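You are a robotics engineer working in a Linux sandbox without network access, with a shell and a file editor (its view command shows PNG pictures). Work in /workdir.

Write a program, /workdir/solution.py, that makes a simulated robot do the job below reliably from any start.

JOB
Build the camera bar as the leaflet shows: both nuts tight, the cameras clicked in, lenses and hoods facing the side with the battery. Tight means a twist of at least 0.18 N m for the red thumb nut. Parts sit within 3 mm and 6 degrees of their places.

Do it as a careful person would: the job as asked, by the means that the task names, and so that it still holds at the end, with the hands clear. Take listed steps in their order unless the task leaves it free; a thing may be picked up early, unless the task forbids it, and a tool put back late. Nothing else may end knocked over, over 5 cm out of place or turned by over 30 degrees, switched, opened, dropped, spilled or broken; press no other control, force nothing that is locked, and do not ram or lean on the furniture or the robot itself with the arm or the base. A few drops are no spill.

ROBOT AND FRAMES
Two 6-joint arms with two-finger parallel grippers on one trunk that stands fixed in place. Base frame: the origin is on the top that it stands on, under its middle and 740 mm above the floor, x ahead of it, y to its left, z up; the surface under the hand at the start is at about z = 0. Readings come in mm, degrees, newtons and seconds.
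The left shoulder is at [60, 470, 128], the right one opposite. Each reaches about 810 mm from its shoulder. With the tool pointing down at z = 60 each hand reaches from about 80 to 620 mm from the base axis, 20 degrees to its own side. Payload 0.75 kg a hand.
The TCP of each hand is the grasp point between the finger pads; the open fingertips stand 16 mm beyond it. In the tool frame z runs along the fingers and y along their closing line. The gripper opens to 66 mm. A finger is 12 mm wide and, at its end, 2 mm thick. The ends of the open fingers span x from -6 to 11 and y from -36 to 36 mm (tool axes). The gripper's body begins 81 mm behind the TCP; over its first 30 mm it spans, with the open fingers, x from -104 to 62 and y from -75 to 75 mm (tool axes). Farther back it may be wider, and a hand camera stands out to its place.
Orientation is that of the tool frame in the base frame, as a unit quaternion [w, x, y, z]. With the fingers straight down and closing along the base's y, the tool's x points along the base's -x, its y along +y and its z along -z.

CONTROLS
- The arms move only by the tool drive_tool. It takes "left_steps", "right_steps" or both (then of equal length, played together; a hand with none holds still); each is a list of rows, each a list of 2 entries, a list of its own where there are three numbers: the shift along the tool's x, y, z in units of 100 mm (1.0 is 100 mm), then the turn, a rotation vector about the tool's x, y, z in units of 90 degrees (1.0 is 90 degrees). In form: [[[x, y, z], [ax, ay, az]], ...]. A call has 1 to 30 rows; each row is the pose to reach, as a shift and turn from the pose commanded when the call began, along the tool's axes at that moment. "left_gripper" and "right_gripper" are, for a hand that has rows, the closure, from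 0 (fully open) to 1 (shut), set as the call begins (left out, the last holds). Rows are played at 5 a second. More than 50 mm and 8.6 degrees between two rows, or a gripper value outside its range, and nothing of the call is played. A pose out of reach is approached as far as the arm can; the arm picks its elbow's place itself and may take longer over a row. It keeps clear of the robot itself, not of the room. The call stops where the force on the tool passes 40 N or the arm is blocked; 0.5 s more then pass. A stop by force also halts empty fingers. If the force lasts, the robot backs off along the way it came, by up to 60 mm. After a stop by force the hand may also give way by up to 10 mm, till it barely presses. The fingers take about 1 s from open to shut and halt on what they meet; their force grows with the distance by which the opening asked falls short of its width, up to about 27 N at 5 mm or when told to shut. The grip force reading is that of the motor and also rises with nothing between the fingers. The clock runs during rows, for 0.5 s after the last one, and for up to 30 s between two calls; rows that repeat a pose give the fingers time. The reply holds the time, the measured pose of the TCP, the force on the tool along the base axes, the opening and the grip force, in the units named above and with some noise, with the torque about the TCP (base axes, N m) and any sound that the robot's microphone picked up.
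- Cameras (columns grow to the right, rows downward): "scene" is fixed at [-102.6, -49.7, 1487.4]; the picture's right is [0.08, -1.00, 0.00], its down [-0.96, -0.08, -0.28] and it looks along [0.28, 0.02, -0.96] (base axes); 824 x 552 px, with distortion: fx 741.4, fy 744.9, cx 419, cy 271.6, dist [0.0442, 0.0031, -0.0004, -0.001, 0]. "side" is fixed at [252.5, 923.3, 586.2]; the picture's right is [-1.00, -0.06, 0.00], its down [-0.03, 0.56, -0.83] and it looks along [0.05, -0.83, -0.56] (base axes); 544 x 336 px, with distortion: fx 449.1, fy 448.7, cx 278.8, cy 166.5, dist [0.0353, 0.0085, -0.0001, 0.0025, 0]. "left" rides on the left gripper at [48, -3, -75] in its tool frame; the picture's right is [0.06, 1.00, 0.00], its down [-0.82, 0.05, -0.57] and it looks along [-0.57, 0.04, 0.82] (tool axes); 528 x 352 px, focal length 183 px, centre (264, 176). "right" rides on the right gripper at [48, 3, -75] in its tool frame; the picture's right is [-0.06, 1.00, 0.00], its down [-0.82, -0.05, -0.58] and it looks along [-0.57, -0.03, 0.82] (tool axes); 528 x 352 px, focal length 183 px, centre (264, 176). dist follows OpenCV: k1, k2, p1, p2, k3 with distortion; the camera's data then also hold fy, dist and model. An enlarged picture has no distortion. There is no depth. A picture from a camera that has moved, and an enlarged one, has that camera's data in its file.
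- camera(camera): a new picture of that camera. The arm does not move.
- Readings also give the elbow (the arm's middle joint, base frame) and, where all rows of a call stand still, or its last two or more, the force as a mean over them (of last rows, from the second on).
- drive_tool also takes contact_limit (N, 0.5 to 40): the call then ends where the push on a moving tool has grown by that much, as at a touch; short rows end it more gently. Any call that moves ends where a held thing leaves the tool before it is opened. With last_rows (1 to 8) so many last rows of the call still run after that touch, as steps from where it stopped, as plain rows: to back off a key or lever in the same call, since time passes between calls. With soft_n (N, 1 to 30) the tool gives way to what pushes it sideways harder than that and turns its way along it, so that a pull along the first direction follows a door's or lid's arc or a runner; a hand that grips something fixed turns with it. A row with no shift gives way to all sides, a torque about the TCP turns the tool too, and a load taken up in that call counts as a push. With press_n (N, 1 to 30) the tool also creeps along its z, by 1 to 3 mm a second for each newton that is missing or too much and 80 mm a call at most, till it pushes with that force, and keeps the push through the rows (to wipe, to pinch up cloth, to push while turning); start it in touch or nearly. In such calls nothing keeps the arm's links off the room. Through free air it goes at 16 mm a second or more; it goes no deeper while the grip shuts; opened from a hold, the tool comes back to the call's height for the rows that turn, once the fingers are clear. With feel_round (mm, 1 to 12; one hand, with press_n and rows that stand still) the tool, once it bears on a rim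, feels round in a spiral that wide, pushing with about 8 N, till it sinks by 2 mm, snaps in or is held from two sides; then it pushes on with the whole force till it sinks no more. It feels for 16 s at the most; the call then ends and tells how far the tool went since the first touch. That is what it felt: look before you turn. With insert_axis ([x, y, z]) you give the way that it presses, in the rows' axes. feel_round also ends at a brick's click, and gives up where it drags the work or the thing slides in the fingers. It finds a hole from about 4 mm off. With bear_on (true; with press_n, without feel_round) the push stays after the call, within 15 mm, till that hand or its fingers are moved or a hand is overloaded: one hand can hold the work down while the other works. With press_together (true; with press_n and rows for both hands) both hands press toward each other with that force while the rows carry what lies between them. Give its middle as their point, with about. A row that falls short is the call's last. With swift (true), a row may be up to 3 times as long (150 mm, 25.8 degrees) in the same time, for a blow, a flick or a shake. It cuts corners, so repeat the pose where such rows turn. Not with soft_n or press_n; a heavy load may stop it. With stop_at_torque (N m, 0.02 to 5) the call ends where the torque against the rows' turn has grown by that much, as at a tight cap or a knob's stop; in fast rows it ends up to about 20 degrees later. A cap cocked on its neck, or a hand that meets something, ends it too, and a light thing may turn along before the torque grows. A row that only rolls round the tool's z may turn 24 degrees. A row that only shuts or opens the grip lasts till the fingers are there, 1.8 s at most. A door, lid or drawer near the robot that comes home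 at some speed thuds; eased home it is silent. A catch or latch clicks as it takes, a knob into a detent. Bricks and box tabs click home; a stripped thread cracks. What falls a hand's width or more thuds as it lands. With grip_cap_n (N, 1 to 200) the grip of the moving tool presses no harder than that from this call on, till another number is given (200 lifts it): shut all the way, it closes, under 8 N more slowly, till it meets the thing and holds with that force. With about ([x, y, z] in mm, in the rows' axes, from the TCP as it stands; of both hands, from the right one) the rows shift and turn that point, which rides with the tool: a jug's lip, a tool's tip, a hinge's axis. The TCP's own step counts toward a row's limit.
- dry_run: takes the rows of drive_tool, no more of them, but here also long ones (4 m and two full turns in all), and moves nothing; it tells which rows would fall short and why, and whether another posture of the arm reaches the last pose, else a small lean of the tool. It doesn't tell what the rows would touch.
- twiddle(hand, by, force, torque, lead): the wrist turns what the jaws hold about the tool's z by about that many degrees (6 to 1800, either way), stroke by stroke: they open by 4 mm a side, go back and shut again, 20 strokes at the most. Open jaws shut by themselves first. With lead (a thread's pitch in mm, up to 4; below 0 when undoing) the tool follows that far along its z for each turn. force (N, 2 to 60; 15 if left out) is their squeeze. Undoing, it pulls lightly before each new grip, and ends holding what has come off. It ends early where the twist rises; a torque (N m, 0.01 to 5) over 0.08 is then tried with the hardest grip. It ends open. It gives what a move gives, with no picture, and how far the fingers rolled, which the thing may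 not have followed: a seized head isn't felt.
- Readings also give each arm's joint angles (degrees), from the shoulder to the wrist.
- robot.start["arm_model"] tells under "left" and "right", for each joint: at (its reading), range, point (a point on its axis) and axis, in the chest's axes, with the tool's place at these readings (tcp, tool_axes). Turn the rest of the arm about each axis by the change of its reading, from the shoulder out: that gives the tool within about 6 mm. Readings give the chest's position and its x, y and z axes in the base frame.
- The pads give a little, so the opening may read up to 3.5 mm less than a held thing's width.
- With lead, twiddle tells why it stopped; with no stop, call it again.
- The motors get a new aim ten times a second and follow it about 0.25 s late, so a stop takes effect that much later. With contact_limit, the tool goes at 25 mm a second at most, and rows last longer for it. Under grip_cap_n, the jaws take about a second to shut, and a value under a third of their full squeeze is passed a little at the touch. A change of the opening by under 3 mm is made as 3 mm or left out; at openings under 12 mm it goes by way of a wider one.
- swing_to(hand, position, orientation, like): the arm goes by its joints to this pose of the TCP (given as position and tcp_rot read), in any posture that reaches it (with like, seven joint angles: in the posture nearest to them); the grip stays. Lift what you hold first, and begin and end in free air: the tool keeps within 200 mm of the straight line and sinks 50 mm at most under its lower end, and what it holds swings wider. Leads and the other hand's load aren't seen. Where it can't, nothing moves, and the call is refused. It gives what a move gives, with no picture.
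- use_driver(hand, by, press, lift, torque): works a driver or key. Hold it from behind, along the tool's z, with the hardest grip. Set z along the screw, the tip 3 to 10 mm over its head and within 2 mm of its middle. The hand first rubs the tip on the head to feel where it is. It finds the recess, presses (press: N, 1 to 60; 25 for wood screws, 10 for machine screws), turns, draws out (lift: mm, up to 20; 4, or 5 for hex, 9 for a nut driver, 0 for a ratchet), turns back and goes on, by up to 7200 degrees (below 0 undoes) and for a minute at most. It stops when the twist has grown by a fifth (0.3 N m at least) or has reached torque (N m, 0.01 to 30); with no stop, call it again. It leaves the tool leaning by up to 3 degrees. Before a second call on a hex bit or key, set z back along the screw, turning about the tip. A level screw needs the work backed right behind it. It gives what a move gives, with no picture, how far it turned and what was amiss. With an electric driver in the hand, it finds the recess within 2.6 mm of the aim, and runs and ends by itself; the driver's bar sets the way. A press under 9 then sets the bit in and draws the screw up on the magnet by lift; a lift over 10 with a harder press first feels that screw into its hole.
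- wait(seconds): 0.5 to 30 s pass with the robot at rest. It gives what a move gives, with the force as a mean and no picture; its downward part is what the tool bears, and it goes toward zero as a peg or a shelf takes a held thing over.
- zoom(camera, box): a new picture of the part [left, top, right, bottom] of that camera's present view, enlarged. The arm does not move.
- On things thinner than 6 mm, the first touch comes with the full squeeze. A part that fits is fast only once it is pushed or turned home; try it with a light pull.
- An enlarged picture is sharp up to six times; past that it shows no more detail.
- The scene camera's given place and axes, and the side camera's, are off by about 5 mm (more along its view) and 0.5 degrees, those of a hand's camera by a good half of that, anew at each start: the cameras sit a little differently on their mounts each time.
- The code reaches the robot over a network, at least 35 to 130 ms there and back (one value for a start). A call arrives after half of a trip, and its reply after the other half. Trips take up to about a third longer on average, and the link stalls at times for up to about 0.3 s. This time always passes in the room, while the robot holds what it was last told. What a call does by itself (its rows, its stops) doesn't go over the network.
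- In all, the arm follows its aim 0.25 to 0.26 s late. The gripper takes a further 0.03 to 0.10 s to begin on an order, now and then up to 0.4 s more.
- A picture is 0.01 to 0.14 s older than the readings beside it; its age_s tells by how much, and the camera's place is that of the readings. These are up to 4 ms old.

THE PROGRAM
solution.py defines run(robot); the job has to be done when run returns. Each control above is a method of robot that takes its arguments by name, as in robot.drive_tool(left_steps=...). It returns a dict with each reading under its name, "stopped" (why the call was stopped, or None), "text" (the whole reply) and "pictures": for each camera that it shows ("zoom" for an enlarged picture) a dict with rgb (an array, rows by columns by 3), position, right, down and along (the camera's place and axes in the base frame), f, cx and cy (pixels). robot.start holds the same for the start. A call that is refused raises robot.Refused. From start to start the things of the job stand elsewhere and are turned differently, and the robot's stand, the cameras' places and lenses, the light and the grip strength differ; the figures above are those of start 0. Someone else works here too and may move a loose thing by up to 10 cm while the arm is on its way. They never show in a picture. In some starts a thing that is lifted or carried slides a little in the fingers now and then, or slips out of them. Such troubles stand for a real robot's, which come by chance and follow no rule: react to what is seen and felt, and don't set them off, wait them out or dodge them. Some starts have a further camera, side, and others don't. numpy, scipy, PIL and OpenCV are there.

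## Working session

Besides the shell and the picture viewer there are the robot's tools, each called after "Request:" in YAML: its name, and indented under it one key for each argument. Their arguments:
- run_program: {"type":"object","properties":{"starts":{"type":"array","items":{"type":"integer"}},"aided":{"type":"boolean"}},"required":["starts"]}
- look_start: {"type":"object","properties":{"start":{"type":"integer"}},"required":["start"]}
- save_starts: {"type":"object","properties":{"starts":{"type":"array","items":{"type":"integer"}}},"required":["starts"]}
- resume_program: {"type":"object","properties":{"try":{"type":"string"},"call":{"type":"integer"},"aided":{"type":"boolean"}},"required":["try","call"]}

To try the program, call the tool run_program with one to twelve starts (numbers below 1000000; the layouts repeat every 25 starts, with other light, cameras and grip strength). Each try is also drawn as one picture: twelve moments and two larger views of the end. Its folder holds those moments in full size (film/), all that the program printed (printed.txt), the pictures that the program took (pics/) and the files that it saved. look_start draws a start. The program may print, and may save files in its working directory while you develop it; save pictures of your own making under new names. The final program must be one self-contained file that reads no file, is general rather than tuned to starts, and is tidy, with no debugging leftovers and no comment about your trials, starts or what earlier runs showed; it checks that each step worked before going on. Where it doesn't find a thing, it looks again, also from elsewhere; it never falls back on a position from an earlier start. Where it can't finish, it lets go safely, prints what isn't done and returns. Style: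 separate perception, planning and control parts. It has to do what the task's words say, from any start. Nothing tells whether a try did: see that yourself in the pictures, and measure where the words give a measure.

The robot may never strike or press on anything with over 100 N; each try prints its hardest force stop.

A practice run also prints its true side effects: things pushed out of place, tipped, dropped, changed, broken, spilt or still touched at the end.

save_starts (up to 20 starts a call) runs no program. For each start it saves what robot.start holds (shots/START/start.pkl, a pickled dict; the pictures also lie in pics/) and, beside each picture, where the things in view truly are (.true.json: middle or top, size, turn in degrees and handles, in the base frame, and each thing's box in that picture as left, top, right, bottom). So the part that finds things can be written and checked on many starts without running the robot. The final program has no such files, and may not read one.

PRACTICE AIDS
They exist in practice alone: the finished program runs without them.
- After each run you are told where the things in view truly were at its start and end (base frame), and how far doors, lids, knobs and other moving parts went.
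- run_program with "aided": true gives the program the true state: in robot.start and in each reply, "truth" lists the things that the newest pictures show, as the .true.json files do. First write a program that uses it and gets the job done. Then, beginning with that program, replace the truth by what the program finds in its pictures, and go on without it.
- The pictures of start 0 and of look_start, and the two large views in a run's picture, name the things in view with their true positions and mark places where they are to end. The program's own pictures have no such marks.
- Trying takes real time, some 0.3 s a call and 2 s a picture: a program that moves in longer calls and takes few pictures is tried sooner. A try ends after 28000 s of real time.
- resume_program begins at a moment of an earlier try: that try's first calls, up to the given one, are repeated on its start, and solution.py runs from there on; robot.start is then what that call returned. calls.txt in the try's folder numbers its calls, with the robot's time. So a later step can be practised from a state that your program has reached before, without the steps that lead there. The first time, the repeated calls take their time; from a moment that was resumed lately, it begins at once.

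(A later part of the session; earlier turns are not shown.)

```bash
cd /workdir && cat src/c_vision.py src/f_world.py
```

```text
# ======================================================================================
# PERCEPTION: pictures and the edges in them
# ======================================================================================

class View:
    """One picture without distortion, with the camera's pose as it is read and as it is believed."""

    def __init__(self, picture):
        rgb = np.ascontiguousarray(picture["rgb"])
        self.focal = np.array([picture["f"], picture.get("fy", picture["f"])], float)
        self.centre = np.array([picture["cx"], picture["cy"]], float) - 0.5
        if np.any(picture.get("dist", 0)):
            matrix = np.array([[self.focal[0], 0, self.centre[0]], [0, self.focal[1], self.centre[1]], [0, 0, 1]])
            rgb = cv2.undistort(rgb, matrix, np.array(picture["dist"], float))
        self.image = cv2.GaussianBlur(rgb.astype(np.float32), (0, 0), 0.6)
        self.size = np.array(rgb.shape[1::-1])
        axes = np.column_stack([picture["right"], picture["down"], picture["along"]])
        self.read = frame(Rotation.from_matrix(axes).as_matrix(), picture["position"])
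        self.pose, self.blockers, self.camera, self.joints, self.tool = self.read, [], None, None, None

    def around(self, point, radius, pixel):
        """The part of the picture within a radius of a point, scaled so that a pixel is that many mm there."""
        middle, depth = self.project(point)
        scale = min(depth / self.focal[0] / pixel, 1.5)
        part, half = copy.copy(self), int(radius * self.focal[0] * scale / depth)
        low = np.maximum(middle * scale - half, 0).round()
        part.size = np.maximum(np.minimum(middle * scale + half, self.size * scale) - low, 8).astype(int)
        part.focal, part.centre = self.focal * scale, self.centre * scale - low
        matrix = np.column_stack([np.eye(2) * scale, -low])
        part.image = cv2.warpAffine(self.image, matrix, tuple(part.size), borderMode=cv2.BORDER_REPLICATE)
        return part

    def silhouette(self, shape, pose, grow=0):
        """The mask of the pixels that a shape covers, grown or shrunk by some pixels."""
        mask = np.zeros(self.size[::-1], np.uint8)
        for corners in shape.corners:
            pixels, depth = self.project(apply(pose, corners))
            if depth.min() > 5:
                cv2.fillConvexPoly(mask, cv2.convexHull(np.clip(pixels, -2e4, 2e4).round().astype(np.int32)), 1)
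        disc = cv2.getStructuringElement(cv2.MORPH_ELLIPSE, (2 * abs(grow) + 1,) * 2)
        return (cv2.dilate if grow > 0 else cv2.erode)(mask, disc) > 0

    def project(self, points):
        local = apply(inverse(self.pose), points)
        depth = np.maximum(local[..., 2:], 1e-3)
        return local[..., :2] / depth * self.focal + self.centre, local[..., 2]

    def inside(self, pixels, margin=0):
        return np.all((pixels >= margin) & (pixels <= self.size - 1 - margin), axis=-1)

    def rays(self, pixels):
        flat = (np.asarray(pixels, float) - self.centre) / self.focal
        return np.concatenate([flat, np.ones_like(flat[..., :1])], axis=-1) @ self.pose[:3, :3].T

    def on_level(self, pixels, z):
        """Where the pixels' rays meet the level z."""
        rays, eye = self.rays(pixels), self.pose[:3, 3]
        return eye + rays * ((z - eye[2]) / rays[..., 2:])

    def hidden(self, points, others):
        """Which points are behind one of the (shape, pose) pairs or behind the view's own blockers."""
        hidden = np.zeros(len(points), bool)
        for shape, pose in itertools.chain(others, self.blockers):
            back = inverse(pose)
            hidden |= shape.hides(apply(back, self.pose[:3, 3]), apply(back, points))
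        return hidden

    def sample(self, pixels, image=None):
        pixels = np.asarray(pixels, np.float32)
        flat = pixels.reshape(-1, 2)
        padded = np.resize(flat, ((len(flat) // 1024 + 1) * 1024, 2)).reshape(-1, 1024, 2)
        image = self.image if image is None else image
        values = cv2.remap(image, padded, None, cv2.INTER_LINEAR, borderMode=cv2.BORDER_REPLICATE)
        return values.reshape((-1,) + image.shape[2:])[:len(flat)].reshape(pixels.shape[:-1] + image.shape[2:])


class Contour:
    """Short pieces of the edges that a view shows of a shape at a pose."""

    def __init__(self, view, shape, pose, others=(), spacing=11.0):
        table = shape.edges
        ends = [view.project(apply(pose, table[:, k:k + 3])) for k in (0, 3)]
        near = np.maximum(np.minimum(ends[0][1], ends[1][1]), 25.0)
        length = np.linalg.norm(table[:, 3:6] - table[:, :3], axis=1)
        span = np.minimum(np.linalg.norm(ends[1][0] - ends[0][0], axis=1), 2 * length * view.focal[0] / near)
        counts = np.clip(np.round(span / spacing), 1, 80).astype(int)
        index = np.repeat(np.arange(len(table)), counts)
        share = (np.concatenate([np.arange(n) for n in counts]) + 0.5) / counts[index]
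        self.index, self.share = index, share
        eye = apply(inverse(pose), view.pose[:3, 3])
        points, outward, weight = self.locate(table, eye)
        step = (table[index, 3:6] - table[index, :3]) / counts[index, None] * 0.4
        pixels, depth = view.project(apply(pose, points))
        keep = (weight > 0) & (depth > 20) & view.inside(pixels, 3)
        for offset in (-1, 1):
            probe = (points + 0.35 * outward + offset * step)[keep]
            keep[keep] = ~(shape.hides(eye, probe) | view.hidden(apply(pose, probe), others))
        half = (view.project(apply(pose, points + step))[0] - view.project(apply(pose, points - step))[0]) / 2
        size = np.linalg.norm(half, axis=1)
        keep &= size > 0.3
        self.index, self.share, self.points = index[keep], share[keep], points[keep]
        self.pixels, self.half = pixels[keep], half[keep]
        self.normal = unit(self.half[:, ::-1] * (1, -1))
        self.weight = weight[keep] * np.minimum(size[keep] / (0.4 * spacing), 1.0)
        self.offsets = self.strengths = None

    def locate(self, table, eye):
        """The pieces' middles as the eye sees them, the way out of the shape there, and their weights."""
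        row = table[self.index]
        along = unit(row[:, 3:6] - row[:, :3])
        axis = row[:, :3] + self.share[:, None] * (row[:, 3:6] - row[:, :3])
        n1, n2, radius = row[:, 6:9], row[:, 9:12], row[:, 12]
        sight = eye - axis
        rod = ~n1.any(axis=1)
        seen1, seen2 = (n1 * sight).sum(1) > radius, (n2 * sight).sum(1) > radius
        across = sight - along * (sight * along).sum(1, keepdims=True)
        side = unit(np.cross(along, across))
        side *= np.where(rod, np.where(np.arange(len(row)) % 2, 1, -1), np.sign((side * (n1 + n2)).sum(1)))[:, None]
        lean = np.clip(radius / np.maximum(np.linalg.norm(across, axis=1), 1e-6), 0, 0.9)[:, None]
        tangent = side * np.sqrt(1 - lean ** 2) + unit(across) * lean
        crease = (seen1 & seen2) | ((radius == 0) & ~rod)
        outward = np.where(crease[:, None], unit(n1 + n2), tangent)
        weight = row[:, 13] * (rod | seen1 | seen2) / np.where(crease, 1 + radius ** 2, 1)
        return axis + radius[:, None] * outward, outward, weight

    def search(self, view, reach, keep=3):
        """Finds the few strongest steps of colour across each piece, within reach pixels."""
        steps = np.arange(-reach - 1.5, reach + 1.6, 0.75)
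        lines = self.pixels[:, None] + np.linspace(-1, 1, 5)[:, None] * self.half[:, None]
        profile = view.sample(lines[:, :, None] + steps[:, None] * self.normal[:, None, None]).mean(axis=1)
        change = profile[:, 2:] - profile[:, :-2]
        grey = change.mean(axis=2, keepdims=True)
        slope = np.sqrt(grey[..., 0] ** 2 + 1.5 * ((change - grey) ** 2).sum(axis=2))
        before, here, after = slope[:, :-2], slope[:, 1:-1], slope[:, 2:]
        where = steps[2:-2] + 0.75 * 0.5 * (before - after) / np.minimum(before - 2 * here + after, -1e-6)
        contrast = here / (np.sqrt(profile[:, 2:-2].mean(axis=2) + 10.0) * 0.9)
        strength = np.where((here > before) & (here >= after), contrast ** 2 / (1 + contrast ** 2), 0.0)
        best = np.argsort(-strength, axis=1)[:, :keep]
        self.strengths = np.take_along_axis(strength, best, 1)
        self.offsets = np.where(self.strengths > 0, np.take_along_axis(where, best, 1), 1e3)
        return self

    def match(self, view, pose, blur):
        """How far each piece lies from its step in pixels, and how sure that match is (0 to 1)."""
        moved = ((view.project(apply(pose, self.points))[0] - self.pixels) * self.normal).sum(1)
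        apart = self.offsets - moved[:, None]
        odds = self.strengths * np.exp(-0.5 * (apart / blur) ** 2)
        total = odds.sum(1)
        return (odds * apart).sum(1) / (total + 1e-12), total / (total + 0.12)

    def rows(self, view, pose, pivot):
        """How the pieces move across their edges, in pixels, with a twist of the shape about the pivot."""
        world = apply(pose, self.points)
        local = apply(inverse(view.pose), world)
        scaled = self.normal * view.focal / local[:, 2:]
        gradient = np.column_stack([scaled, -(scaled * local[:, :2]).sum(1) / local[:, 2]]) @ view.pose[:3, :3].T
        return np.hstack([gradient, np.radians(np.cross(world - pivot, gradient))])


class EdgeMap:
    """How strong an edge of each of eight directions is near each pixel of an image."""

    def __init__(self, image, slack):
        image = cv2.GaussianBlur(image, (0, 0), 0.3 + 0.15 * slack)
        grey = image.mean(axis=2, keepdims=True)
        channels = np.concatenate([grey, 1.2 * (image - grey)], axis=2)
        scale = (1.0 + 0.15 * slack) / (np.sqrt(grey + 10.0) * 0.9 * 8 / 1.5)
        gx, gy = (cv2.Sobel(channels, cv2.CV_32F, *order) * scale for order in ((1, 0), (0, 1)))
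        xx, xy, yy = (cv2.GaussianBlur((a * b).sum(axis=2), (0, 0), 0.8) for a, b in ((gx, gx), (gx, gy), (gy, gy)))
        disc = cv2.getStructuringElement(cv2.MORPH_ELLIPSE, (2 * int(slack) + 1,) * 2)
        layers = []
        for angle in np.arange(8) * np.pi / 8:
            c, s = np.cos(angle), np.sin(angle)
            across, along = c * c * xx + 2 * c * s * xy + s * s * yy, s * s * xx - 2 * c * s * xy + c * c * yy
            energy = np.maximum(across - 4 * along, 0)
            layer = cv2.GaussianBlur(cv2.dilate(energy / (0.6 + energy), disc), (0, 0), 0.3 + 0.4 * slack)
            layers.append(layer - 0.5 * cv2.blur(layer, (8 * int(slack) + 9,) * 2))
        self.layers = np.pad(np.stack(layers).astype(np.float32), ((0, 0), (1, 1), (1, 1)))

    def score(self, pixels, normals, weights):
        """The mean response of pieces at pixels (placings, pieces, 2) with these normals and weights."""
        layer = np.round(np.arctan2(normals[..., 1], normals[..., 0]) * 8 / np.pi).astype(int) % 8
        u = np.clip(np.round(pixels[..., 0]).astype(int) + 1, 0, self.layers.shape[2] - 1)
        v = np.clip(np.round(pixels[..., 1]).astype(int) + 1, 0, self.layers.shape[1] - 1)
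        return self.layers[layer, v, u] @ weights / weights.sum()


def likely_poses(view, shape, pose, covariance, others=(), count=6, slack=3):
    """Tries many poses drawn from the covariance of a twist and returns the few that suit the edges best."""
    contour = Contour(view, shape, pose, others)
    if len(contour.points) < 5:
        return [pose]
    random = np.random.default_rng(0)
    chosen = random.permutation(len(contour.points))[:140]
    values, vectors = np.linalg.eigh(covariance)
    draws = random.standard_normal((12000, 6)) * 1.3
    twists = draws @ (vectors * np.sqrt(np.maximum(values, 0))).T
    spins = Rotation.from_rotvec(twists[:, 3:], degrees=True).as_matrix()
    world = (contour.points[chosen] @ pose[:3, :3].T) @ spins.transpose(0, 2, 1) + (pose[:3, 3] + twists[:, :3])[:, None]
    pixels = view.project(world)[0]
    scores = EdgeMap(view.image, slack).score(pixels, contour.normal[chosen], contour.weight[chosen])
    found = []
    for k in np.argsort(-scores)[:400]:
        if all(np.abs(pixels[k] - pixels[j]).mean() > 0.7 * slack for j in found):
            found.append(k)
            if len(found) == count:
                break
    return [nudged(pose, twists[k]) for k in found]


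class Fit:
    """The pose near a guess at which a shape's edges lie best on those in some views.

    score is the share of the edges that is found, seen their length in pieces, and information the
    inverse covariance of the pose's twist from the pictures alone.
    """

    def __init__(self, views, shape, guess, doubt, others=(), reaches=(6, 4, 3, 2), start=None):
        self.pose, prior = guess if start is None else start, np.linalg.inv(doubt)
        for reach in reaches:
            contours = [(view, Contour(view, shape, self.pose, others).search(view, reach)) for view in views]
            for blur in reach * np.array([0.6, 0.45, 0.35, 0.3]):
                self.information, pull = np.eye(6) * 1e-6, -prior @ twist_between(guess, self.pose)
                for view, contour in contours:
                    apart, sure = contour.match(view, self.pose, blur)
                    rows = contour.rows(view, self.pose, self.pose[:3, 3])
                    weighted = rows.T * (sure * contour.weight / blur ** 2)
                    self.information, pull = self.information + weighted @ rows, pull + weighted @ apart
                self.pose = nudged(self.pose, np.linalg.solve(self.information + prior, pull))
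        self.seen = sum(contour.weight.sum() for _, contour in contours)
        self.score = sum(c.match(view, self.pose, 0.7)[1] @ c.weight for view, c in contours) / (self.seen + 2.0)
        self.doubt = np.linalg.inv(self.information + prior)

    @classmethod
    def anywhere(cls, view, shape, guess, doubt, others=(), count=6):
        """The best fit within the whole of the doubt, which may be many pixels wide."""
        starts = [guess] + likely_poses(view, shape, guess, doubt, others, count)
        return max((cls([view], shape, guess, doubt, others, (5, 3, 2), start) for start in starts),
                   key=lambda fit: fit.score)

    @classmethod
    def closely(cls, views, shape, guess, doubt, others=()):
        """The best fit in a wide view, the first one, refined with closer views."""
        rough = cls.anywhere(views[0], shape, guess, doubt, others)
        return cls(views, shape, guess, doubt, others, start=rough.pose)


def tints(image):
    """Redness, blueness and lightness on a logarithmic scale."""
    red, green, blue = np.moveaxis(np.log(image + 4.0), -1, 0)
    return np.stack([red - green, blue - green, (red + green + blue) / 3], axis=-1)


def shows(view, kind, fit):
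    """Whether a fit is good enough to be a thing of its kind; a knurled nut may be told by its colour instead."""
    if kind is not NUT or fit.score > 0.62:
        return fit.score > 0.5
    redness, body = tints(view.image)[..., 0], view.silhouette(kind.shape, fit.pose, -2)
    for shape, pose in view.blockers:
        body &= ~view.silhouette(shape, pose)
    log("   red", (redness[body] > np.percentile(redness, 20) + 0.3).mean() if body.any() else None)  # DEV
    return fit.score > 0.2 and body.any() and (redness[body] > np.percentile(redness, 20) + 0.3).mean() > 0.7


def spots_in_view(kind, pose, view, others=()):
    """The pixels of those of a kind's spots that face the camera with nothing in their way."""
    points, normals = apply(pose, kind.spots[:, 0] + kind.spots[:, 1]), kind.spots[:, 1] @ pose[:3, :3].T
    pixels, depth = view.project(points)
    facing = (unit(view.pose[:3, 3] - points) * normals).sum(axis=1) > 0.3
    return pixels[facing & (depth > 0) & view.inside(pixels, 3) & ~view.hidden(points, others)]


def spot_votes(kind, pose, view, others=()):
    """For each lookalike, 1 if the view shows its spots, -1 if it shows the plain body there, else 0."""
    votes = np.zeros(len(kind.lookalikes))
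    body = view.silhouette(kind.shape, pose, -1)
    if not len(kind.spots) or not body.any():
        return votes
    hue = np.r_[COLOURS[kind.colour][:2], 0.0]
    tone = (tints(cv2.GaussianBlur(view.image, (0, 0), 1.5)) @ (unit(hue) / 0.22 if hue.any() else Z / 0.9)).astype(np.float32)
    seen = [view.sample(pixels, tone) if len(pixels) > 1 else np.zeros(0)
            for pixels in (spots_in_view(kind, pose @ alike, view, others) for alike in kind.lookalikes)]
    for k, tones in enumerate(seen):
        if len(tones):
            plain = np.percentile(tone[body], 70) if hue.any() else np.concatenate(seen).max()
            votes[k] = 1 if np.median(tones) < plain - 1 else -1
            log("   spots", kind.name, k, plain - tones)  # DEV
    return votes


def wall_votes(kind, pose, view):
    """For each lookalike of a hood, 1 if the view shows its back wall, -1 if it shows the background there, else 0."""
    redness, free = tints(cv2.GaussianBlur(view.image, (0, 0), 1.0))[..., 0], np.ones(view.size[::-1], bool)
    for shape, at in view.blockers:
        free &= ~view.silhouette(shape, at, 2)
    inner, outer = ([view.silhouette(kind.shape, pose @ alike, grow) for alike in kind.lookalikes] for grow in (-3, 3))
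    votes = np.zeros(2)
    for k in (0, 1):
        wall, roof = inner[k] & ~outer[1 - k] & free, inner[0] & inner[1] & free
        beside = (cv2.dilate(wall.astype(np.uint8), np.ones((41, 41))) > 0) & ~outer[0] & ~outer[1] & free
        if min(wall.sum(), roof.sum(), beside.sum()) > 400:
            own, body = (np.median(redness[part]) - np.median(redness[beside]) for part in (wall, roof))
            log("   wall", k, wall.sum(), own, body)  # DEV
            votes[k] = (body > 0.15) * (int(own > 0.7 * body) - int(own < 0.35 * body))
    return votes


def votes_in(view, kind, pose, others=()):
    """How well each of a kind's lookalikes suits a view."""
    return wall_votes(kind, pose, view) if kind is HOOD else spot_votes(kind, pose, view, others)


# ======================================================================================
# PLANNING: what stands where
# ======================================================================================

class Thing:
    """A thing that lies flat on a level, or askew if that is None.

    votes tell how well each of its kind's lookalikes suits what has been seen, and vetted that it has been made
    sure that a hand can still take it when its turn comes.
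    """

    def __init__(self, kind, pose, level):
        self.kind, self.pose, self.level = kind, pose, level
        self.votes, self.vetted = np.zeros(len(kind.lookalikes)), False

    @property
    def middle(self):
        return apply(self.pose, self.kind.middle)

    @property
    def options(self):
        """The lookalikes that it may still be."""
        return [k for k, votes in enumerate(self.votes) if votes > self.votes.max() - 1.0]

    @property
    def levelled(self):
        return self.pose if self.level is None else self.kind.levelled(self.pose, self.level)

    def vote(self, votes):
        """Takes in votes, and takes the thing to be turned as the best lookalike; tells that turn."""
        alikes, votes = self.kind.lookalikes, self.votes + votes
        best, votes = alikes[votes.argmax()], np.maximum(votes - votes.max(), -2.5)
        self.pose = self.pose @ best
        self.votes = np.array([votes[np.argmin([np.abs(best @ a - b).max() for b in alikes])] for a in alikes])
        return best


class World:
    """The things that have been found, the build's steps, and the room that the robot must keep out of.

    doubted holds things that were not there when a hand came, missed the place where one was last lost, and shunned
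    the (hand, pose) pairs that led to mishaps. side is how far to the right the room is free.
    """

    TABLE = Boxes.between(((-400, -900, -100), (1100, 900, 0)))
    UNKNOWN = Boxes.between(((0, -400, 0), (700, 400, 120)), ((200, -600, 0), (700, 600, 120)))
    MAST = Boxes.between(((-52, -52, 0), (52, 52, 45)), ((-300, -32, 0), (32, 32, 900)))

    def __init__(self, kinematics):
        self.kinematics, self.steps = kinematics, leaflet_steps()
        self.clear()

    def clear(self):
        self.things, self.doubted, self.shunned, self.missed = [], [], [], None
        self.surveyed, self.side = False, 580.0

    def of(self, *kinds):
        return [thing for thing in self.things if thing.kind in kinds]

    def add(self, kind, pose):
        """Notes a thing; as it stands on the table, the wall can only begin beyond it."""
        middle, flat = apply(pose, kind.middle), np.abs(pose[2, :3]).max() > 0.998
        self.things.append(Thing(kind, pose, 0.0 if kind in (FOOT, TRAY, LEAFLET) else self.level_at(middle) if flat else None))
        self.side = max(self.side, -middle[1] + 50)
        return self.things[-1]

    def lose(self, thing):
        self.things.remove(thing)
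        self.missed = thing.middle

    def forget(self, thing):
        self.lose(thing)
        self.doubted.append(thing)

    @property
    def foot(self):
        return self.of(FOOT)[0]

    @property
    def built(self):
        return [self.foot] + [step.thing for step in self.steps if step.thing]

    @property
    def next_step(self):
        return next((step for step in self.steps if not step.fast), None)

    def loose(self, *kinds):
        return [thing for thing in self.of(*kinds) if thing not in self.built]

    @staticmethod
    def move(things, pose):
        """Moves the first of some things to a pose, and the others with it."""
        change = pose @ np.linalg.inv(things[0].pose)
        for thing in things:
            thing.pose = change @ thing.pose

    @staticmethod
    def shape_of(things):
        """Some things as one shape, in the frame of the first."""
        shape = Shape()
        for thing in things:
            shape.add(thing.kind.shape, inverse(things[0].pose) @ thing.pose)
        return shape

    def place_of(self, step):
        """Where a step's part goes, given how the parts that carry it sit."""
        nominal = self.foot.pose @ step.place
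        if not step.carriers or not all(carrier.thing for carrier in step.carriers):
            return nominal
        places = [c.kind.alike(c.thing.pose, self.foot.pose @ c.place) @ inverse(c.place) @ step.place for c in step.carriers]
        if step.kind is RAIL:
            a, b = (apply(c.thing.pose, (0, 0, 126)) for c in step.carriers)
            return shift(*(a + b) / 2 - 26 * Z) @ turn(2, np.degrees(np.arctan2(*(b - a)[1::-1])))
        if step.kind is NUT:
            return frame(nominal[:3, :3], places[0][:3, 3])
        return places[0]

    def last_step(self, kind):
        return [step for step in self.steps if step.kind is kind][-1]

    def boxes_before(self, step):
        """The room that the parts will take which have yet to be built in before a step."""
        return [early.kind.boxes.at(self.foot.pose @ early.place) for early in self.steps[:self.steps.index(step)]
                if not early.thing]

    def gate_of(self, step):
        """The shift from a step's place to where the hand comes down."""
        return shift(*-step.gate * self.foot.pose[:3, 1])

    def level_at(self, point):
        """The height of what a thing would lie on at a point."""
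        for kind, half, level in ((FOOT, (122, 63), 14.0), (TRAY, (138, 143), TRAY_FLOOR)):
            if any((np.abs(apply(inverse(thing.pose), point)[:2]) < half).all() for thing in self.of(kind)):
                return level
        return 0.0

    def spots(self, step):
        """Poses all over that part of the table and the trays which the hands reach well."""
        points = itertools.product(range(90, 500, step), range(-440, 441, step))
        return np.array([shift(x, y, self.level_at((x, y, 0))) for x, y in points])

    def near(self, point, distance):
        return [thing for thing in self.things
                if np.linalg.norm(thing.middle - point) < distance + np.linalg.norm(thing.kind.size) / 2]

    def shapes_near(self, point, *without, within=150):
        """The (shape, pose) pairs that may hide what is at a point."""
        return [(thing.kind.shape, thing.pose) for thing in self.near(point, within) if thing not in without]

    def obstacles(self, *without):
        wall = Boxes.between(((-400, -self.side - 200, 0), (1100, -self.side, 1200)), ((780, -900, 0), (1100, 900, 1200)))
        return Boxes.join(self.TABLE, self.MAST, wall, *(() if self.surveyed else (self.UNKNOWN,)),
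                          *(thing.kind.boxes.at(thing.pose) for thing in self.things if thing not in without))
```

```bash
cd /workdir && cat src/b_parts.py src/e_survey.py
```

```text
# ======================================================================================
# GEOMETRY: the parts, with z up as they are built in, x along the rail and -y to the front
# ======================================================================================

def foot_shape():
    shape = Shape().box((-125, -66, 0), (125, 66, 14), radius=1.6, corner=8.4)
    for x in STUD_X:
        shape.fence((x, RAIL_Y), (10.6, 10.6), (15.3, 15.3), 14, 40, 0.5, 1.7)
    shape.fence((-60, -30), (50.9, 14.9), (53.55, 17.55), 14, 28, 0.1, 1.0)
    return shape.fence((60, -28), (45.9, 25.9), (48.55, 28.55), 14, 24, 0.1, 1.0)


def upright_shape():
    shape = Shape().box((-10, -10, 0), (10, 10, 100), radius=0.3)
    return shape.rod(0, 0, 2.95, 100, 125.3).ring(np.array([0, 0, 126.0]), 2.3, count=8)


def rail_shape():
    shape = Shape().box((-134, -18, 0), (134, 18, 12), corner=4)
    for x in PEG_X:
        shape.box((x - 6.9, -6.9, 12), (x + 6.9, 6.9, 21), radius=0.3)
    for x in STUD_X:
        shape.ring(np.array([x, 0, 12.0]), 3.4, inward=True, count=8).ring(np.array([x, 0, 0.0]), 3.4, -Z, True, count=8)
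    return shape


def nut_shape():
    shape = Shape().rod(0, 0, 12.9, 6, 14).rod(0, 0, 7.5, 0, 6, weight=0.5)
    shape.ring(15 * Z, 12.05, weight=0.6).ring(6 * Z, 12.85, -Z, weight=0.6).ring(0 * Z, 7.5, -Z, weight=0.5)
    return shape.ring(15 * Z, 3.2, inward=True, count=8, weight=2).ring(0 * Z, 3.2, -Z, True, count=8, weight=2)


def cradle_shape():
    shape = Shape().outline((-29.4, -17.4, 0), (29.4, 17.4, 20), radius=0.3, corner=2.2)
    for low, high in (((26.8, -16.8, 0), (28.8, 16.8, 20)), ((-28.8, 14.75, 0), (28.8, 16.8, 20)),
                      ((7.45, -16.8, 0), (28.8, 16.8, 11)), ((-28.8, 7.45, 0), (28.8, 16.8, 11))):
        shape.block(low, high).block(np.multiply(low, (-1, -1, 1)), np.multiply(high, (-1, -1, 1)))
    shape.outline((-26.8, -14.75, 11), (26.8, 14.75, 20), inward=True, sides=0)
    shape.outline((-7.45, -7.45, 0), (7.45, 7.45, 11), inward=True, sides=0, bottom=0)
    for side in (X, -X, Y, -Y):
        along = np.cross(Z, side)
        shape.edge(7.45 * (side - along), 7.45 * (side + along), -side, -Z)
    return shape


def camera_shape(lenses=True):
    shape = Shape().box((-26, -14, 0), (26, 14, 62), radius=4.5, bottom=1.0)
    for x, z, radius in LENSES if lenses else ():
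        shape.ring(np.array([x, -14.3, z]), radius - 1.0, -Y, inward=True, weight=1.5)
    return shape


def hood_shape():
    a, b, wall, roof = 29.4, 24.75, 2.5, 24.8
    shape = Shape().box((-a, -b, roof), (a, b, 27), bottom=0, sides=0).block((-a, b - wall, 0), (a, b, roof))
    shape.edge((wall - a, -b, roof), (a - wall, -b, roof), -Y, -Z).edge((-a, b, 0), (a, b, 0), Y, -Z)
    shape.edge((wall - a, b - wall, 0), (a - wall, b - wall, 0), -Y, -Z)
    for side in (-1, 1):
        outer, inner = side * a, side * (a - wall)
        shape.block((outer, -b, 0), (inner, b, roof))
        shape.edge((outer, -b, 0), (outer, b, 0), side * X, -Z).edge((inner, -b, 0), (inner, b - wall, 0), -side * X, -Z)
        shape.edge((outer, -b, 0), (outer, -b, 27), side * X, -Y).edge((outer, b, 0), (outer, b, 27), side * X, Y)
        shape.edge((inner, -b, 0), (inner, -b, roof), -side * X, -Y)
    return shape


def tray_shape():
    shape = Shape().block((-138, -143, 0), (138, 143, TRAY_FLOOR - 1))
    return shape.fence((0, 0), (136, 141), (140, 145), TRAY_FLOOR, 14, radius=1.5, corner=6)


def leaflet_shape():
    lean = shift(z=6) @ turn(1, 30.5)
    shape = Shape().solid(apply(lean, list(itertools.product((0, 3), (-210, 210), (0, 297)))))
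    for a, b, out in (((0, -210, 0), (0, 210, 0), -Z), ((0, -210, 297), (0, 210, 297), Z),
                      ((0, -210, 0), (0, -210, 297), -Y), ((0, 210, 0), (0, 210, 297), Y)):
        shape.edge(apply(lean, a), apply(lean, b), -lean[:3, 0], lean[:3, :3] @ out)
    return shape.block((20, -210, 0), (190, 210, 4))


def leaflet_boxes():
    sheet = Boxes.between(((-2, -214, 0), (30, 214, 299))).at(shift(z=6) @ turn(1, 30.5))
    return Boxes.join(sheet, Boxes.between(((40, -214, 0), (195, 214, 60)), ((100, -150, 0), (195, 150, 170))))


def finger_shape(opening):
    """Both fingers in the tool's frame, a little larger than they are, for what they hide."""
    shape = Shape()
    outline = [(-6.5, 17.5, -1.2, 3.5), (10, 17.5, -1.2, 3.5), (-22, -25, 2, 23), (22, -25, 2, 23),
               (-32, -50, 4, 29), (31, -48, 4, 29), (-24, -72, 4, 29), (24, -72, 4, 29)]
    for side in (-1, 1):
        shape.solid([(x, side * (opening / 2 + y), z) for x, z, *faces in outline for y in faces])
    return shape


def gripper_boxes(opening):
    """The fingers, the bar that carries them, the motor, the cameras and the wrist in the tool's frame."""
    fingers = [((x0, side * (opening / 2 + inner), z0), (x1, side * (opening / 2 + outer), z1)) for side in (-1, 1)
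               for x0, x1, inner, outer, z0, z1 in (
                   (-6, 9.5, 0, 4.5, 11, 16), (-8, 11, 0.5, 7, 6, 11), (-10, 12, 1, 10, 0, 6), (-14, 15, 1.5, 15, -10, 0),
                   (-18, 18, 2.5, 20, -20, -10), (-24, 24, 3.5, 26.5, -35, -20), (-30, 30, 5, 27, -62, -35),
                   (-22, 21, 5, 27, -71, -62))]
    return Boxes.between(*fingers, ((-22, -76, -96), (20, 76, -71)), ((-30, -54, -116), (26, 54, -80)),
                         ((-40, -38, -133), (28, 38, -85)), ((-113, -24, -141), (-38, 24, -94)),
                         ((20, -10, -92), (63, 10, -70)), ((-32, -32, -225), (32, 32, -133)))


RAIL_Y, STUD_X, PEG_X, TRAY_FLOOR = 36.0, (-56.0, 56.0), (-110.0, 0.0, 110.0), 4.0
LENSES = ((-7.0, 36.0, 10.0), (13.0, 44.0, 5.5), (13.0, 30.0, 5.5))
HALF_TURN = [np.eye(4), turn(2, 180)]
QUARTER_TURNS = [turn(2, angle) for angle in (0, 90, 180, 270)]
LYING = {"up": np.eye(4), "front": turn(0, 90), "back": turn(0, -90), "over": turn(0, 180),
         "left": turn(1, -90), "right": turn(1, 90)}

# Redness, blueness, their spread, and by how much a thing of the colour is at least lighter than what is round it.
COLOURS = {"grey": (0.0, 0.0, 0.13, -9), "dark": (0.0, 0.02, 0.13, -9), "white": (0.0, 0.0, 0.11, 0.35),
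           "metal": (0.0, 0.03, 0.11, 0.3), "cork": (0.1, -0.17, 0.13, -9), "orange": (0.52, -0.68, 0.24, -9),
           "red": (0.75, -0.1, 0.36, -9), "blue": (-0.52, 0.6, 0.36, -9), "green": (-0.48, -0.22, 0.27, -9)}


class Kind:
    """A kind of thing: its looks, the turns that leave it the same, how it can lie and the room it takes.

    rests names the ways to lie, the usual ones first; spans are its boxes' corners, if one box is too coarse.
    lookalikes are the turns that only its spots tell apart: (point, normal) pairs where it lacks its colour.
    """

    def __init__(self, name, shape, colour, count, symmetries, rests=("up",), spans=None, lookalikes=(), spots=(), usual=1):
        self.name, self.shape, self.colour, self.count, self.symmetries = name, shape, colour, count, symmetries
        self.spots, self.usual = np.array(spots, float).reshape(-1, 2, 3), usual
        edges = shape.edges
        reach = edges[:, 12:13] * (1 - np.abs(unit(edges[:, 3:6] - edges[:, :3])))
        ends = np.vstack([edges[:, k:k + 3] + side * reach for k in (0, 3) for side in (-1, 1)] + [shape.points])
        self.low, self.high = ends.min(axis=0), ends.max(axis=0)
        self.middle, self.size = (self.low + self.high) / 2, self.high - self.low
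        self.boxes = spans if isinstance(spans, Boxes) else Boxes.between(*(spans or [(self.low, self.high)]))
        self.rests = {name: shift(z=self.height(LYING[name]) / 2) @ LYING[name] @ shift(*-self.middle) for name in rests}
        self.lookalikes = [np.eye(4)] + [shift(*self.middle) @ turn(axis, 180) @ shift(*-self.middle) for axis in lookalikes]

    def height(self, pose):
        return np.abs(pose[2, :3]) @ self.size

    def resting(self, rest, x, y, z, yaw):
        """The pose of the thing lying on the level z with its middle over (x, y)."""
        return shift(x, y, z) @ turn(2, yaw) @ self.rests[rest]

    def levelled(self, pose, z):
        """The nearest pose at which the thing lies flat on the level z."""
        up = np.eye(3)[np.abs(pose[2, :3]).argmax()]
        up = pose[:3, :3] @ up * np.sign(pose[2, :3] @ up)
        flat = frame(cv2.Rodrigues(unit(np.cross(up, Z)) * np.radians(tilt_between(up, Z)))[0] @ pose[:3, :3], 0.0)
        return shift(*apply(pose, self.middle)[:2], z + self.height(flat) / 2) @ flat @ shift(*-self.middle)

    def alike(self, pose, other):
        """Of the poses that look like this one, the nearest to the other."""
        return max((pose @ s for s in self.symmetries), key=lambda p: np.trace(p[:3, :3].T @ other[:3, :3]))


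FOOT = Kind("foot", foot_shape(), "grey", 1, [np.eye(4)], spans=[
    ((-125, -66, 0), (125, 66, 14)), ((-113.6, -47.6, 14), (-6.4, -12.4, 28)), ((11.4, -56.6, 14), (108.6, 0.6, 24)),
    *(((x - 15.3, RAIL_Y - 15.3, 14), (x + 15.3, RAIL_Y + 15.3, 40)) for x in STUD_X)])
TRAY = Kind("tray", tray_shape(), "cork", 2, HALF_TURN, spans=[
    ((-140, -145, 0), (140, 145, TRAY_FLOOR)), *(((136 * s, -145, 0), (140 * s, 145, 15)) for s in (-1, 1)),
    *(((-140, 141 * s, 0), (140, 145 * s, 15)) for s in (-1, 1))])
LEAFLET = Kind("leaflet", leaflet_shape(), "paper", 1, [np.eye(4)], spans=leaflet_boxes())
HOLDER = Kind("holder", Shape().fence((0, 0), (11, 11), (15, 15), 0, 24), "cork", 2, QUARTER_TURNS)
UPRIGHT = Kind("upright", upright_shape(), "metal", 2, QUARTER_TURNS, ["up", "front"],
               [((-10, -10, 0), (10, 10, 100)), ((-3, -3, 100), (3, 3, 126))])
RAIL = Kind("rail", rail_shape(), "dark", 1, HALF_TURN, ["up", "front", "over"],
            [((-134, -18, 0), (134, 18, 12)), *(((x - 7, -7, 12), (x + 7, 7, 21)) for x in PEG_X)])
NUT = Kind("nut", nut_shape(), "red", 2, [turn(2, angle) for angle in range(0, 360, 15)], ["up", "over", "front"],
           Boxes.join(*(Boxes.between(((-12.6, -5.3, 0), (12.6, 5.3, 15))).at(turn(2, a)) for a in (0, 45, 90, 135))))
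CRADLE = Kind("cradle", cradle_shape(), "dark", 3, HALF_TURN, ["up", "over", "front", "left"])
CAMERA = Kind("camera", camera_shape(False), "white", 3, [np.eye(4)], ["front", "up", "left"], lookalikes=(0, 1, 2),
              spots=[((x, -14, z), -Y) for x, z, _ in LENSES], usual=3)
HOOD = Kind("hood", hood_shape(), "orange", 3, [np.eye(4)], ["up", "over", "back", "front", "left", "right"],
            lookalikes=(2,), spots=[((x, -24.75, 8), -Y) for x in (-12, 0, 12)])
BATTERY = Kind("battery", Shape().box((-50, -14, 0), (50, 14, 64), radius=4.8), "blue", 1, [np.eye(4)],
               ["up", "front", "back", "left"], lookalikes=(2,), spots=[((x, 14, 40), Y) for x in (-25, 0, 25)])
RECORDER = Kind("recorder", Shape().box((-45, -25, 0), (45, 25, 28), radius=2.5), "green", 1, HALF_TURN,
                ["up", "front"])
PARTS = [RAIL, HOOD, BATTERY, RECORDER, NUT, CRADLE, CAMERA, UPRIGHT]


class Step:
    """One step of the leaflet: a kind of part, its place in the foot's frame and the steps whose parts carry it.

    depth is how far it goes down from where it first meets them, and proud how far it stays up till it is screwed
    or clicked home. entry is its pose in the place's frame when it is let go, and snug how far it is drawn to the
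    front, against a wall, on its way down. lean is how far the hand may be from upright, and gate how far in front
    of the place it comes down and leaves again. thing is the part once it sits there, and fast tells that it is home.
    """

    def __init__(self, kind, place, depth, carriers=(), proud=0.0, entry=np.eye(4), snug=0.0, lean=50.0, gate=0.0):
        self.kind, self.place, self.depth, self.carriers = kind, place, depth, list(carriers)
        self.proud, self.entry, self.snug, self.lean, self.gate = proud, entry, snug, lean, gate
        self.thing, self.fast = None, False


def leaflet_steps():
    """The steps in their order. The finished bar is in the hand's way for the last two, which go in tipped forward."""
    uprights = [Step(UPRIGHT, shift(x, RAIL_Y, 14), 26) for x in STUD_X]
    rail = Step(RAIL, shift(0, RAIL_Y, 114), 26, uprights)
    nuts = [Step(NUT, shift(x, RAIL_Y, 126), 14, [upright], proud=6, lean=16) for x, upright in zip(STUD_X, uprights)]
    cradles = [Step(CRADLE, shift(x, RAIL_Y, 126), 9, [rail]) for x in PEG_X]
    cameras = [Step(CAMERA, cradle.place @ shift(z=11), 9, [cradle], proud=2) for cradle in cradles]
    hoods = [Step(HOOD, camera.place @ shift(0, -7.6, 37.2), 25, [camera], snug=1) for camera in cameras]
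    recorder = Step(RECORDER, shift(60, -28, 14), 10, entry=shift(y=-21.5) @ turn(0, 19) @ shift(y=25))
    battery = Step(BATTERY, shift(-60, -30, 14), 10, entry=shift(0, -11.5, 4) @ turn(0, 14) @ shift(y=14),
                   snug=2.5, lean=62, gate=30)
    return [*uprights, rail, *nuts, *cradles, *cameras, *hoods, recorder, battery]


# ======================================================================================
# PERCEPTION: finding things anywhere on the table
# ======================================================================================

def joined(tiles):
    """One picture from enlarged pictures of a camera that has not moved."""
    focal = tiles[0]["f"]
    corners = np.array([(np.array([(0, 0), tile["rgb"].shape[1::-1]]) - (tile["cx"], tile["cy"])) * focal / tile["f"]
                        for tile in tiles])
    low = corners[:, 0].min(axis=0)
    size = tuple(np.ceil(corners[:, 1].max(axis=0) - low).astype(int))
    total = np.zeros(size[::-1] + (4,), np.float32)
    for tile, corner in zip(tiles, corners[:, 0]):
        scale = focal / tile["f"]
        ramp = np.minimum.outer(*(np.minimum(np.arange(n), np.arange(n)[::-1]) for n in tile["rgb"].shape[:2]))
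        layers = (np.dstack([tile["rgb"], np.ones(ramp.shape)]) * ramp[..., None]).astype(np.float32)
        total += cv2.warpAffine(layers, np.column_stack([np.eye(2) * scale, corner - low + (scale - 1) / 2]), size)
    return dict(tiles[0], rgb=total[..., :3] / np.maximum(total[..., 3:], 1e-6), cx=-low[0], cy=-low[1])


def table_grid(step, z=0.0):
    """Points all over the table's top, or over it."""
    x, y = np.meshgrid(np.arange(-30, 730, step), np.arange(-660, 660, step), indexing="ij")
    return np.dstack([x, y, np.full(x.shape, z)])


class Plan:
    """What a view shows on one level, as if seen from straight above."""

    def __init__(self, view, step, z):
        self.points = table_grid(step, z)
        self.pixels, depth = view.project(self.points)
        self.known = view.inside(self.pixels) & (depth > 0)
        self.image = view.sample(self.pixels, cv2.GaussianBlur(view.image, (0, 0), 0.3 * step))


class Survey:
    """Finds things in one view by their outlines and colours; the wooden top tells what is grey in its light.

    With effort 0 it expects them to lie as usual, with 1 in any way and also on the foot, with 2 askew as well.
    """

    WOOD, DAYLIGHT = np.array([0.15, -0.44, 0.0]), np.array([-0.6, 0.8])
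    ABOVE = View({"rgb": np.zeros((400, 400, 3)), "f": 1e4, "cx": 200, "cy": 200,
                  "right": X, "down": -Y, "along": -Z, "position": (0, 0, 1e4)})

    def __init__(self, view, level_at, doubted=(), effort=0):
        self.view, self.level_at, self.doubted, self.effort = copy.copy(view), level_at, doubted, effort
        self.free = np.ones(view.size[::-1], np.float32)
        for shape, pose in view.blockers:
            self.free[view.silhouette(shape, pose, 2)] = 0
        plan = Plan(view, 10.0, 0.0)
        top = tints(plan.image[plan.known])
        top = top[top[:, 2] > 3.0]
        if len(top) < 50:
            raise Mishap("the table is not in view")
        self.grey = np.median(top[top[:, 1] < np.percentile(top[:, 1], 35)], axis=0) - self.WOOD

    def take(self, kind, pose):
        """Leaves what this thing covers out of further searches."""
        if kind is not TRAY:
            self.view.blockers = self.view.blockers + [(kind.shape, pose)]
        if kind is not TRAY and not (kind is FOOT and self.effort):
            self.free[self.view.silhouette(kind.shape, pose, 2)] = 0

    def likeness(self, image, kind):
        """How well each pixel has a kind's hue, and its lightness."""
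        red, blue, spread, _ = COLOURS[kind.colour]
        tint = tints(image) - self.grey
        off = tint[..., :2] - (red, blue)
        if red == 0:
            off -= np.clip(off @ self.DAYLIGHT, 0, 0.2)[..., None] * self.DAYLIGHT
        hue = np.exp(-0.5 * (off ** 2).sum(axis=-1) / spread ** 2)
        return hue.astype(np.float32), tint[..., 2].astype(np.float32)

    def candidates(self, kind, rest, count):
        """The poses at which the top of a kind that lies in some way suits the view best."""
        lying = kind.rests[rest]
        size = np.abs(lying[:3, :3]) @ kind.size
        outline = Contour(self.ABOVE, kind.shape, lying, spacing=np.clip(size[:2].max() / 10, 4, 14))
        points = apply(lying, outline.points)
        step, height = 2.0 if size.max() < 150 else 3.5, np.median(points[:, 2])
        plan = Plan(self.view, step, height + 2)
        layers = np.pad(EdgeMap(plan.image, 1).layers[:, 1:-1, 1:-1], ((0, 0), (70, 70), (70, 70)))
        hue, light = self.likeness(plan.image, kind)
        colour = 0.8 * hue + np.float32({"white": 0.25, "metal": 0.25, "dark": -0.1}.get(kind.colour, 0)) * light
        rows, columns = hue.shape
        offsets = np.indices((2 * int(np.hypot(*size[:2]) / 2 / step) + 9,) * 2).transpose(1, 2, 0)
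        offsets = (offsets - offsets.mean()) * step
        best, best_yaw = np.full(hue.shape, -1.0), np.zeros(hue.shape)
        period = 360 if kind is FOOT else 90 if abs(size[0] - size[1]) < 1 else 180
        for yaw in np.arange(0, period, np.clip(600 / size[:2].max(), 3, 15)):
            spin = turn(2, yaw)[:2, :2]
            normals = (outline.normal * (1, -1)) @ spin.T
            directions = np.round(np.arctan2(normals[:, 0], normals[:, 1]) * 8 / np.pi).astype(int) % 8
            total = np.zeros(hue.shape, np.float32)
            for (row, column), layer, weight in zip((points[:, :2] @ spin.T / step).round().astype(int) + 70,
                                                    directions, outline.weight / outline.weight.sum()):
                total += np.float32(weight) * layers[layer, row:row + rows, column:column + columns]
            outside = (np.abs(offsets @ spin) - size[:2] / 2).max(axis=-1)
            within, ring = outside < -1, (outside > 1) & (outside < 4 * step)
            kernel = (within / within.sum() - ring / ring.sum()).astype(np.float32)
            total += cv2.filter2D(colour, -1, kernel)
            best_yaw[total > best] = yaw
            best = np.maximum(best, total)
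        best = np.where(plan.known, (best + 0.3 * cv2.blur(hue, (9, 9))) * self.view.sample(plan.pixels, self.free), 0)
        found = []
        while len(found) < count and best.max() > 0.35:
            row, column = np.unravel_index(best.argmax(), best.shape)
            level = self.level_at(plan.points[row, column]) if kind in PARTS else 0.0
            x, y, _ = self.view.on_level(plan.pixels[row, column], level + height)
            found.append(kind.resting(rest, x, y, level, best_yaw[row, column]))
            cv2.circle(best, (int(column), int(row)), int(0.6 * size[:2].min() / step) + 5, 0.0, -1)
        return found

    def examine(self, kind, pose):
        """A mark for a kind near a pose (None if that place is hidden), and the pose that earns it."""
        scale = np.linalg.norm(kind.size)
        view = self.view.around(apply(pose, kind.middle), 0.6 * scale + 30, 0.45 + scale / 400)
        if self.effort < 2:
            fit = Fit([view], kind.shape, pose, np.diag([6, 6, 0.2, 0.05, 0.05, 6]) ** 2, reaches=(7, 4, 2.5))
        else:
            fit = Fit.anywhere(view, kind.shape, shift(z=5) @ pose, np.diag([7, 7, 4, 12, 12, 10]) ** 2, count=4)
        free = self.view.sample(self.view.project(view.on_level(np.indices(view.size).T, 0.0))[0], self.free) > 0.9
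        body = kind.shape if kind is not UPRIGHT else Shape().block((-10, -10, 99), (10, 10, 100))
        whole = view.silhouette(body, fit.pose, -1)
        ring = view.silhouette(body, fit.pose, 9) & ~view.silhouette(body, fit.pose, 2) & free
        if (whole & free).sum() <= 0.4 * whole.sum() or not ring.any():
            return None, pose
        hue, light = self.likeness(view.image, kind)
        stands_out = np.median(light[whole & free]) - np.median(light[ring]) - COLOURS[kind.colour][3]
        hue, hue_around = hue[whole & free].mean(), hue[ring].mean()
        mark = fit.score * min(hue / 0.45, 1) * np.clip(1 + 1.5 * stands_out, 0, 1) + 0.3 * (hue - hue_around)
        return mark + (0.2 if kind in (NUT, TRAY) else 0.12 if kind is UPRIGHT else 0.0), fit.pose

    def marked(self, kind, count, rests):
        """Marks and poses for a kind that lies in one of these ways, the best first."""
        marked = []
        for rest in rests:
            for pose in self.candidates(kind, rest, count + 5):
                middle = apply(pose, kind.middle)
                turned = shift(*middle) @ turn(2, 180) @ shift(*-middle) @ pose
                marked += [self.examine(kind, guess) for guess in ([pose, turned] if kind in (FOOT, HOOD) else [pose])]
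        marked = [(mark - 0.1 * self.letdowns(kind, pose), pose) for mark, pose in marked if mark is not None]
        return sorted(marked, key=lambda entry: -entry[0])

    def letdowns(self, kind, pose):
        """How often a thing of this kind was expected to lie in this way at this place, and did not."""
        return sum(thing.kind is kind and np.linalg.norm(thing.middle - apply(pose, kind.middle)) < 10
                   and thing.pose[2, :3] @ pose[2, :3] > 0.9 for thing in self.doubted)

    def find(self, wanted):
        """(kind, pose) pairs for up to so many things of each wanted kind; the clearest are taken first."""
        found, marked = [], {}
        for least, kind in itertools.product((0.92, 0.76 if self.effort < 2 else 0.7), wanted):
            missing = wanted[kind] - sum(other is kind for other, _ in found)
            if missing > 0 and kind not in marked:
                marked[kind] = self.marked(kind, missing, list(kind.rests)[:None if self.effort else kind.usual])
            for mark, pose in marked.get(kind, ()):
                if mark > least and missing > 0 and all(
                        kind.boxes.at(pose).clearance(other.boxes.at(at)) > -3 for other, at in found):
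                    found.append((kind, pose))
                    log("  found", kind.name, round(mark, 2), apply(pose, kind.middle), pose[2, :3].round())  # DEV
                    self.take(kind, pose)
                    missing -= 1
        return found

    def right_edge(self):
        """How far to the right the wooden top reaches at least, up to the wall; zero if the view does not tell."""
        plan = Plan(self.view, 4.0, 0.0)
        seen = plan.known & (self.view.sample(plan.pixels, self.free) > 0.9)
        wood = seen & (np.linalg.norm((tints(plan.image) - self.grey - self.WOOD)[..., :2], axis=-1) < 0.17)
        first = wood.argmax(axis=1)
        edges = -plan.points[0, first, 1]
        edges = edges[wood.any(axis=1) & seen[np.arange(len(first)), np.maximum(first - 3, 0)] & (edges > 550)]
        return np.percentile(edges, 25) if len(edges) > 25 else 0.0

    def leaflet(self):
        """The pose of the leaflet, which leans back and faces the robot; if unsure, as near as it could stand."""
        view = self.view.around(np.array([560.0, 0, 100]), 520, 2.8)
        fit = Fit.anywhere(view, LEAFLET.shape, shift(500), np.diag([50, 70, 4, 0.3, 0.5, 2]) ** 2, count=8)
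        log("  leaflet", fit.score, fit.pose[:3, 3])  # DEV
        if fit.score < 0.55:
            return shift(460)
        self.take(LEAFLET, fit.pose)
        return fit.pose
```

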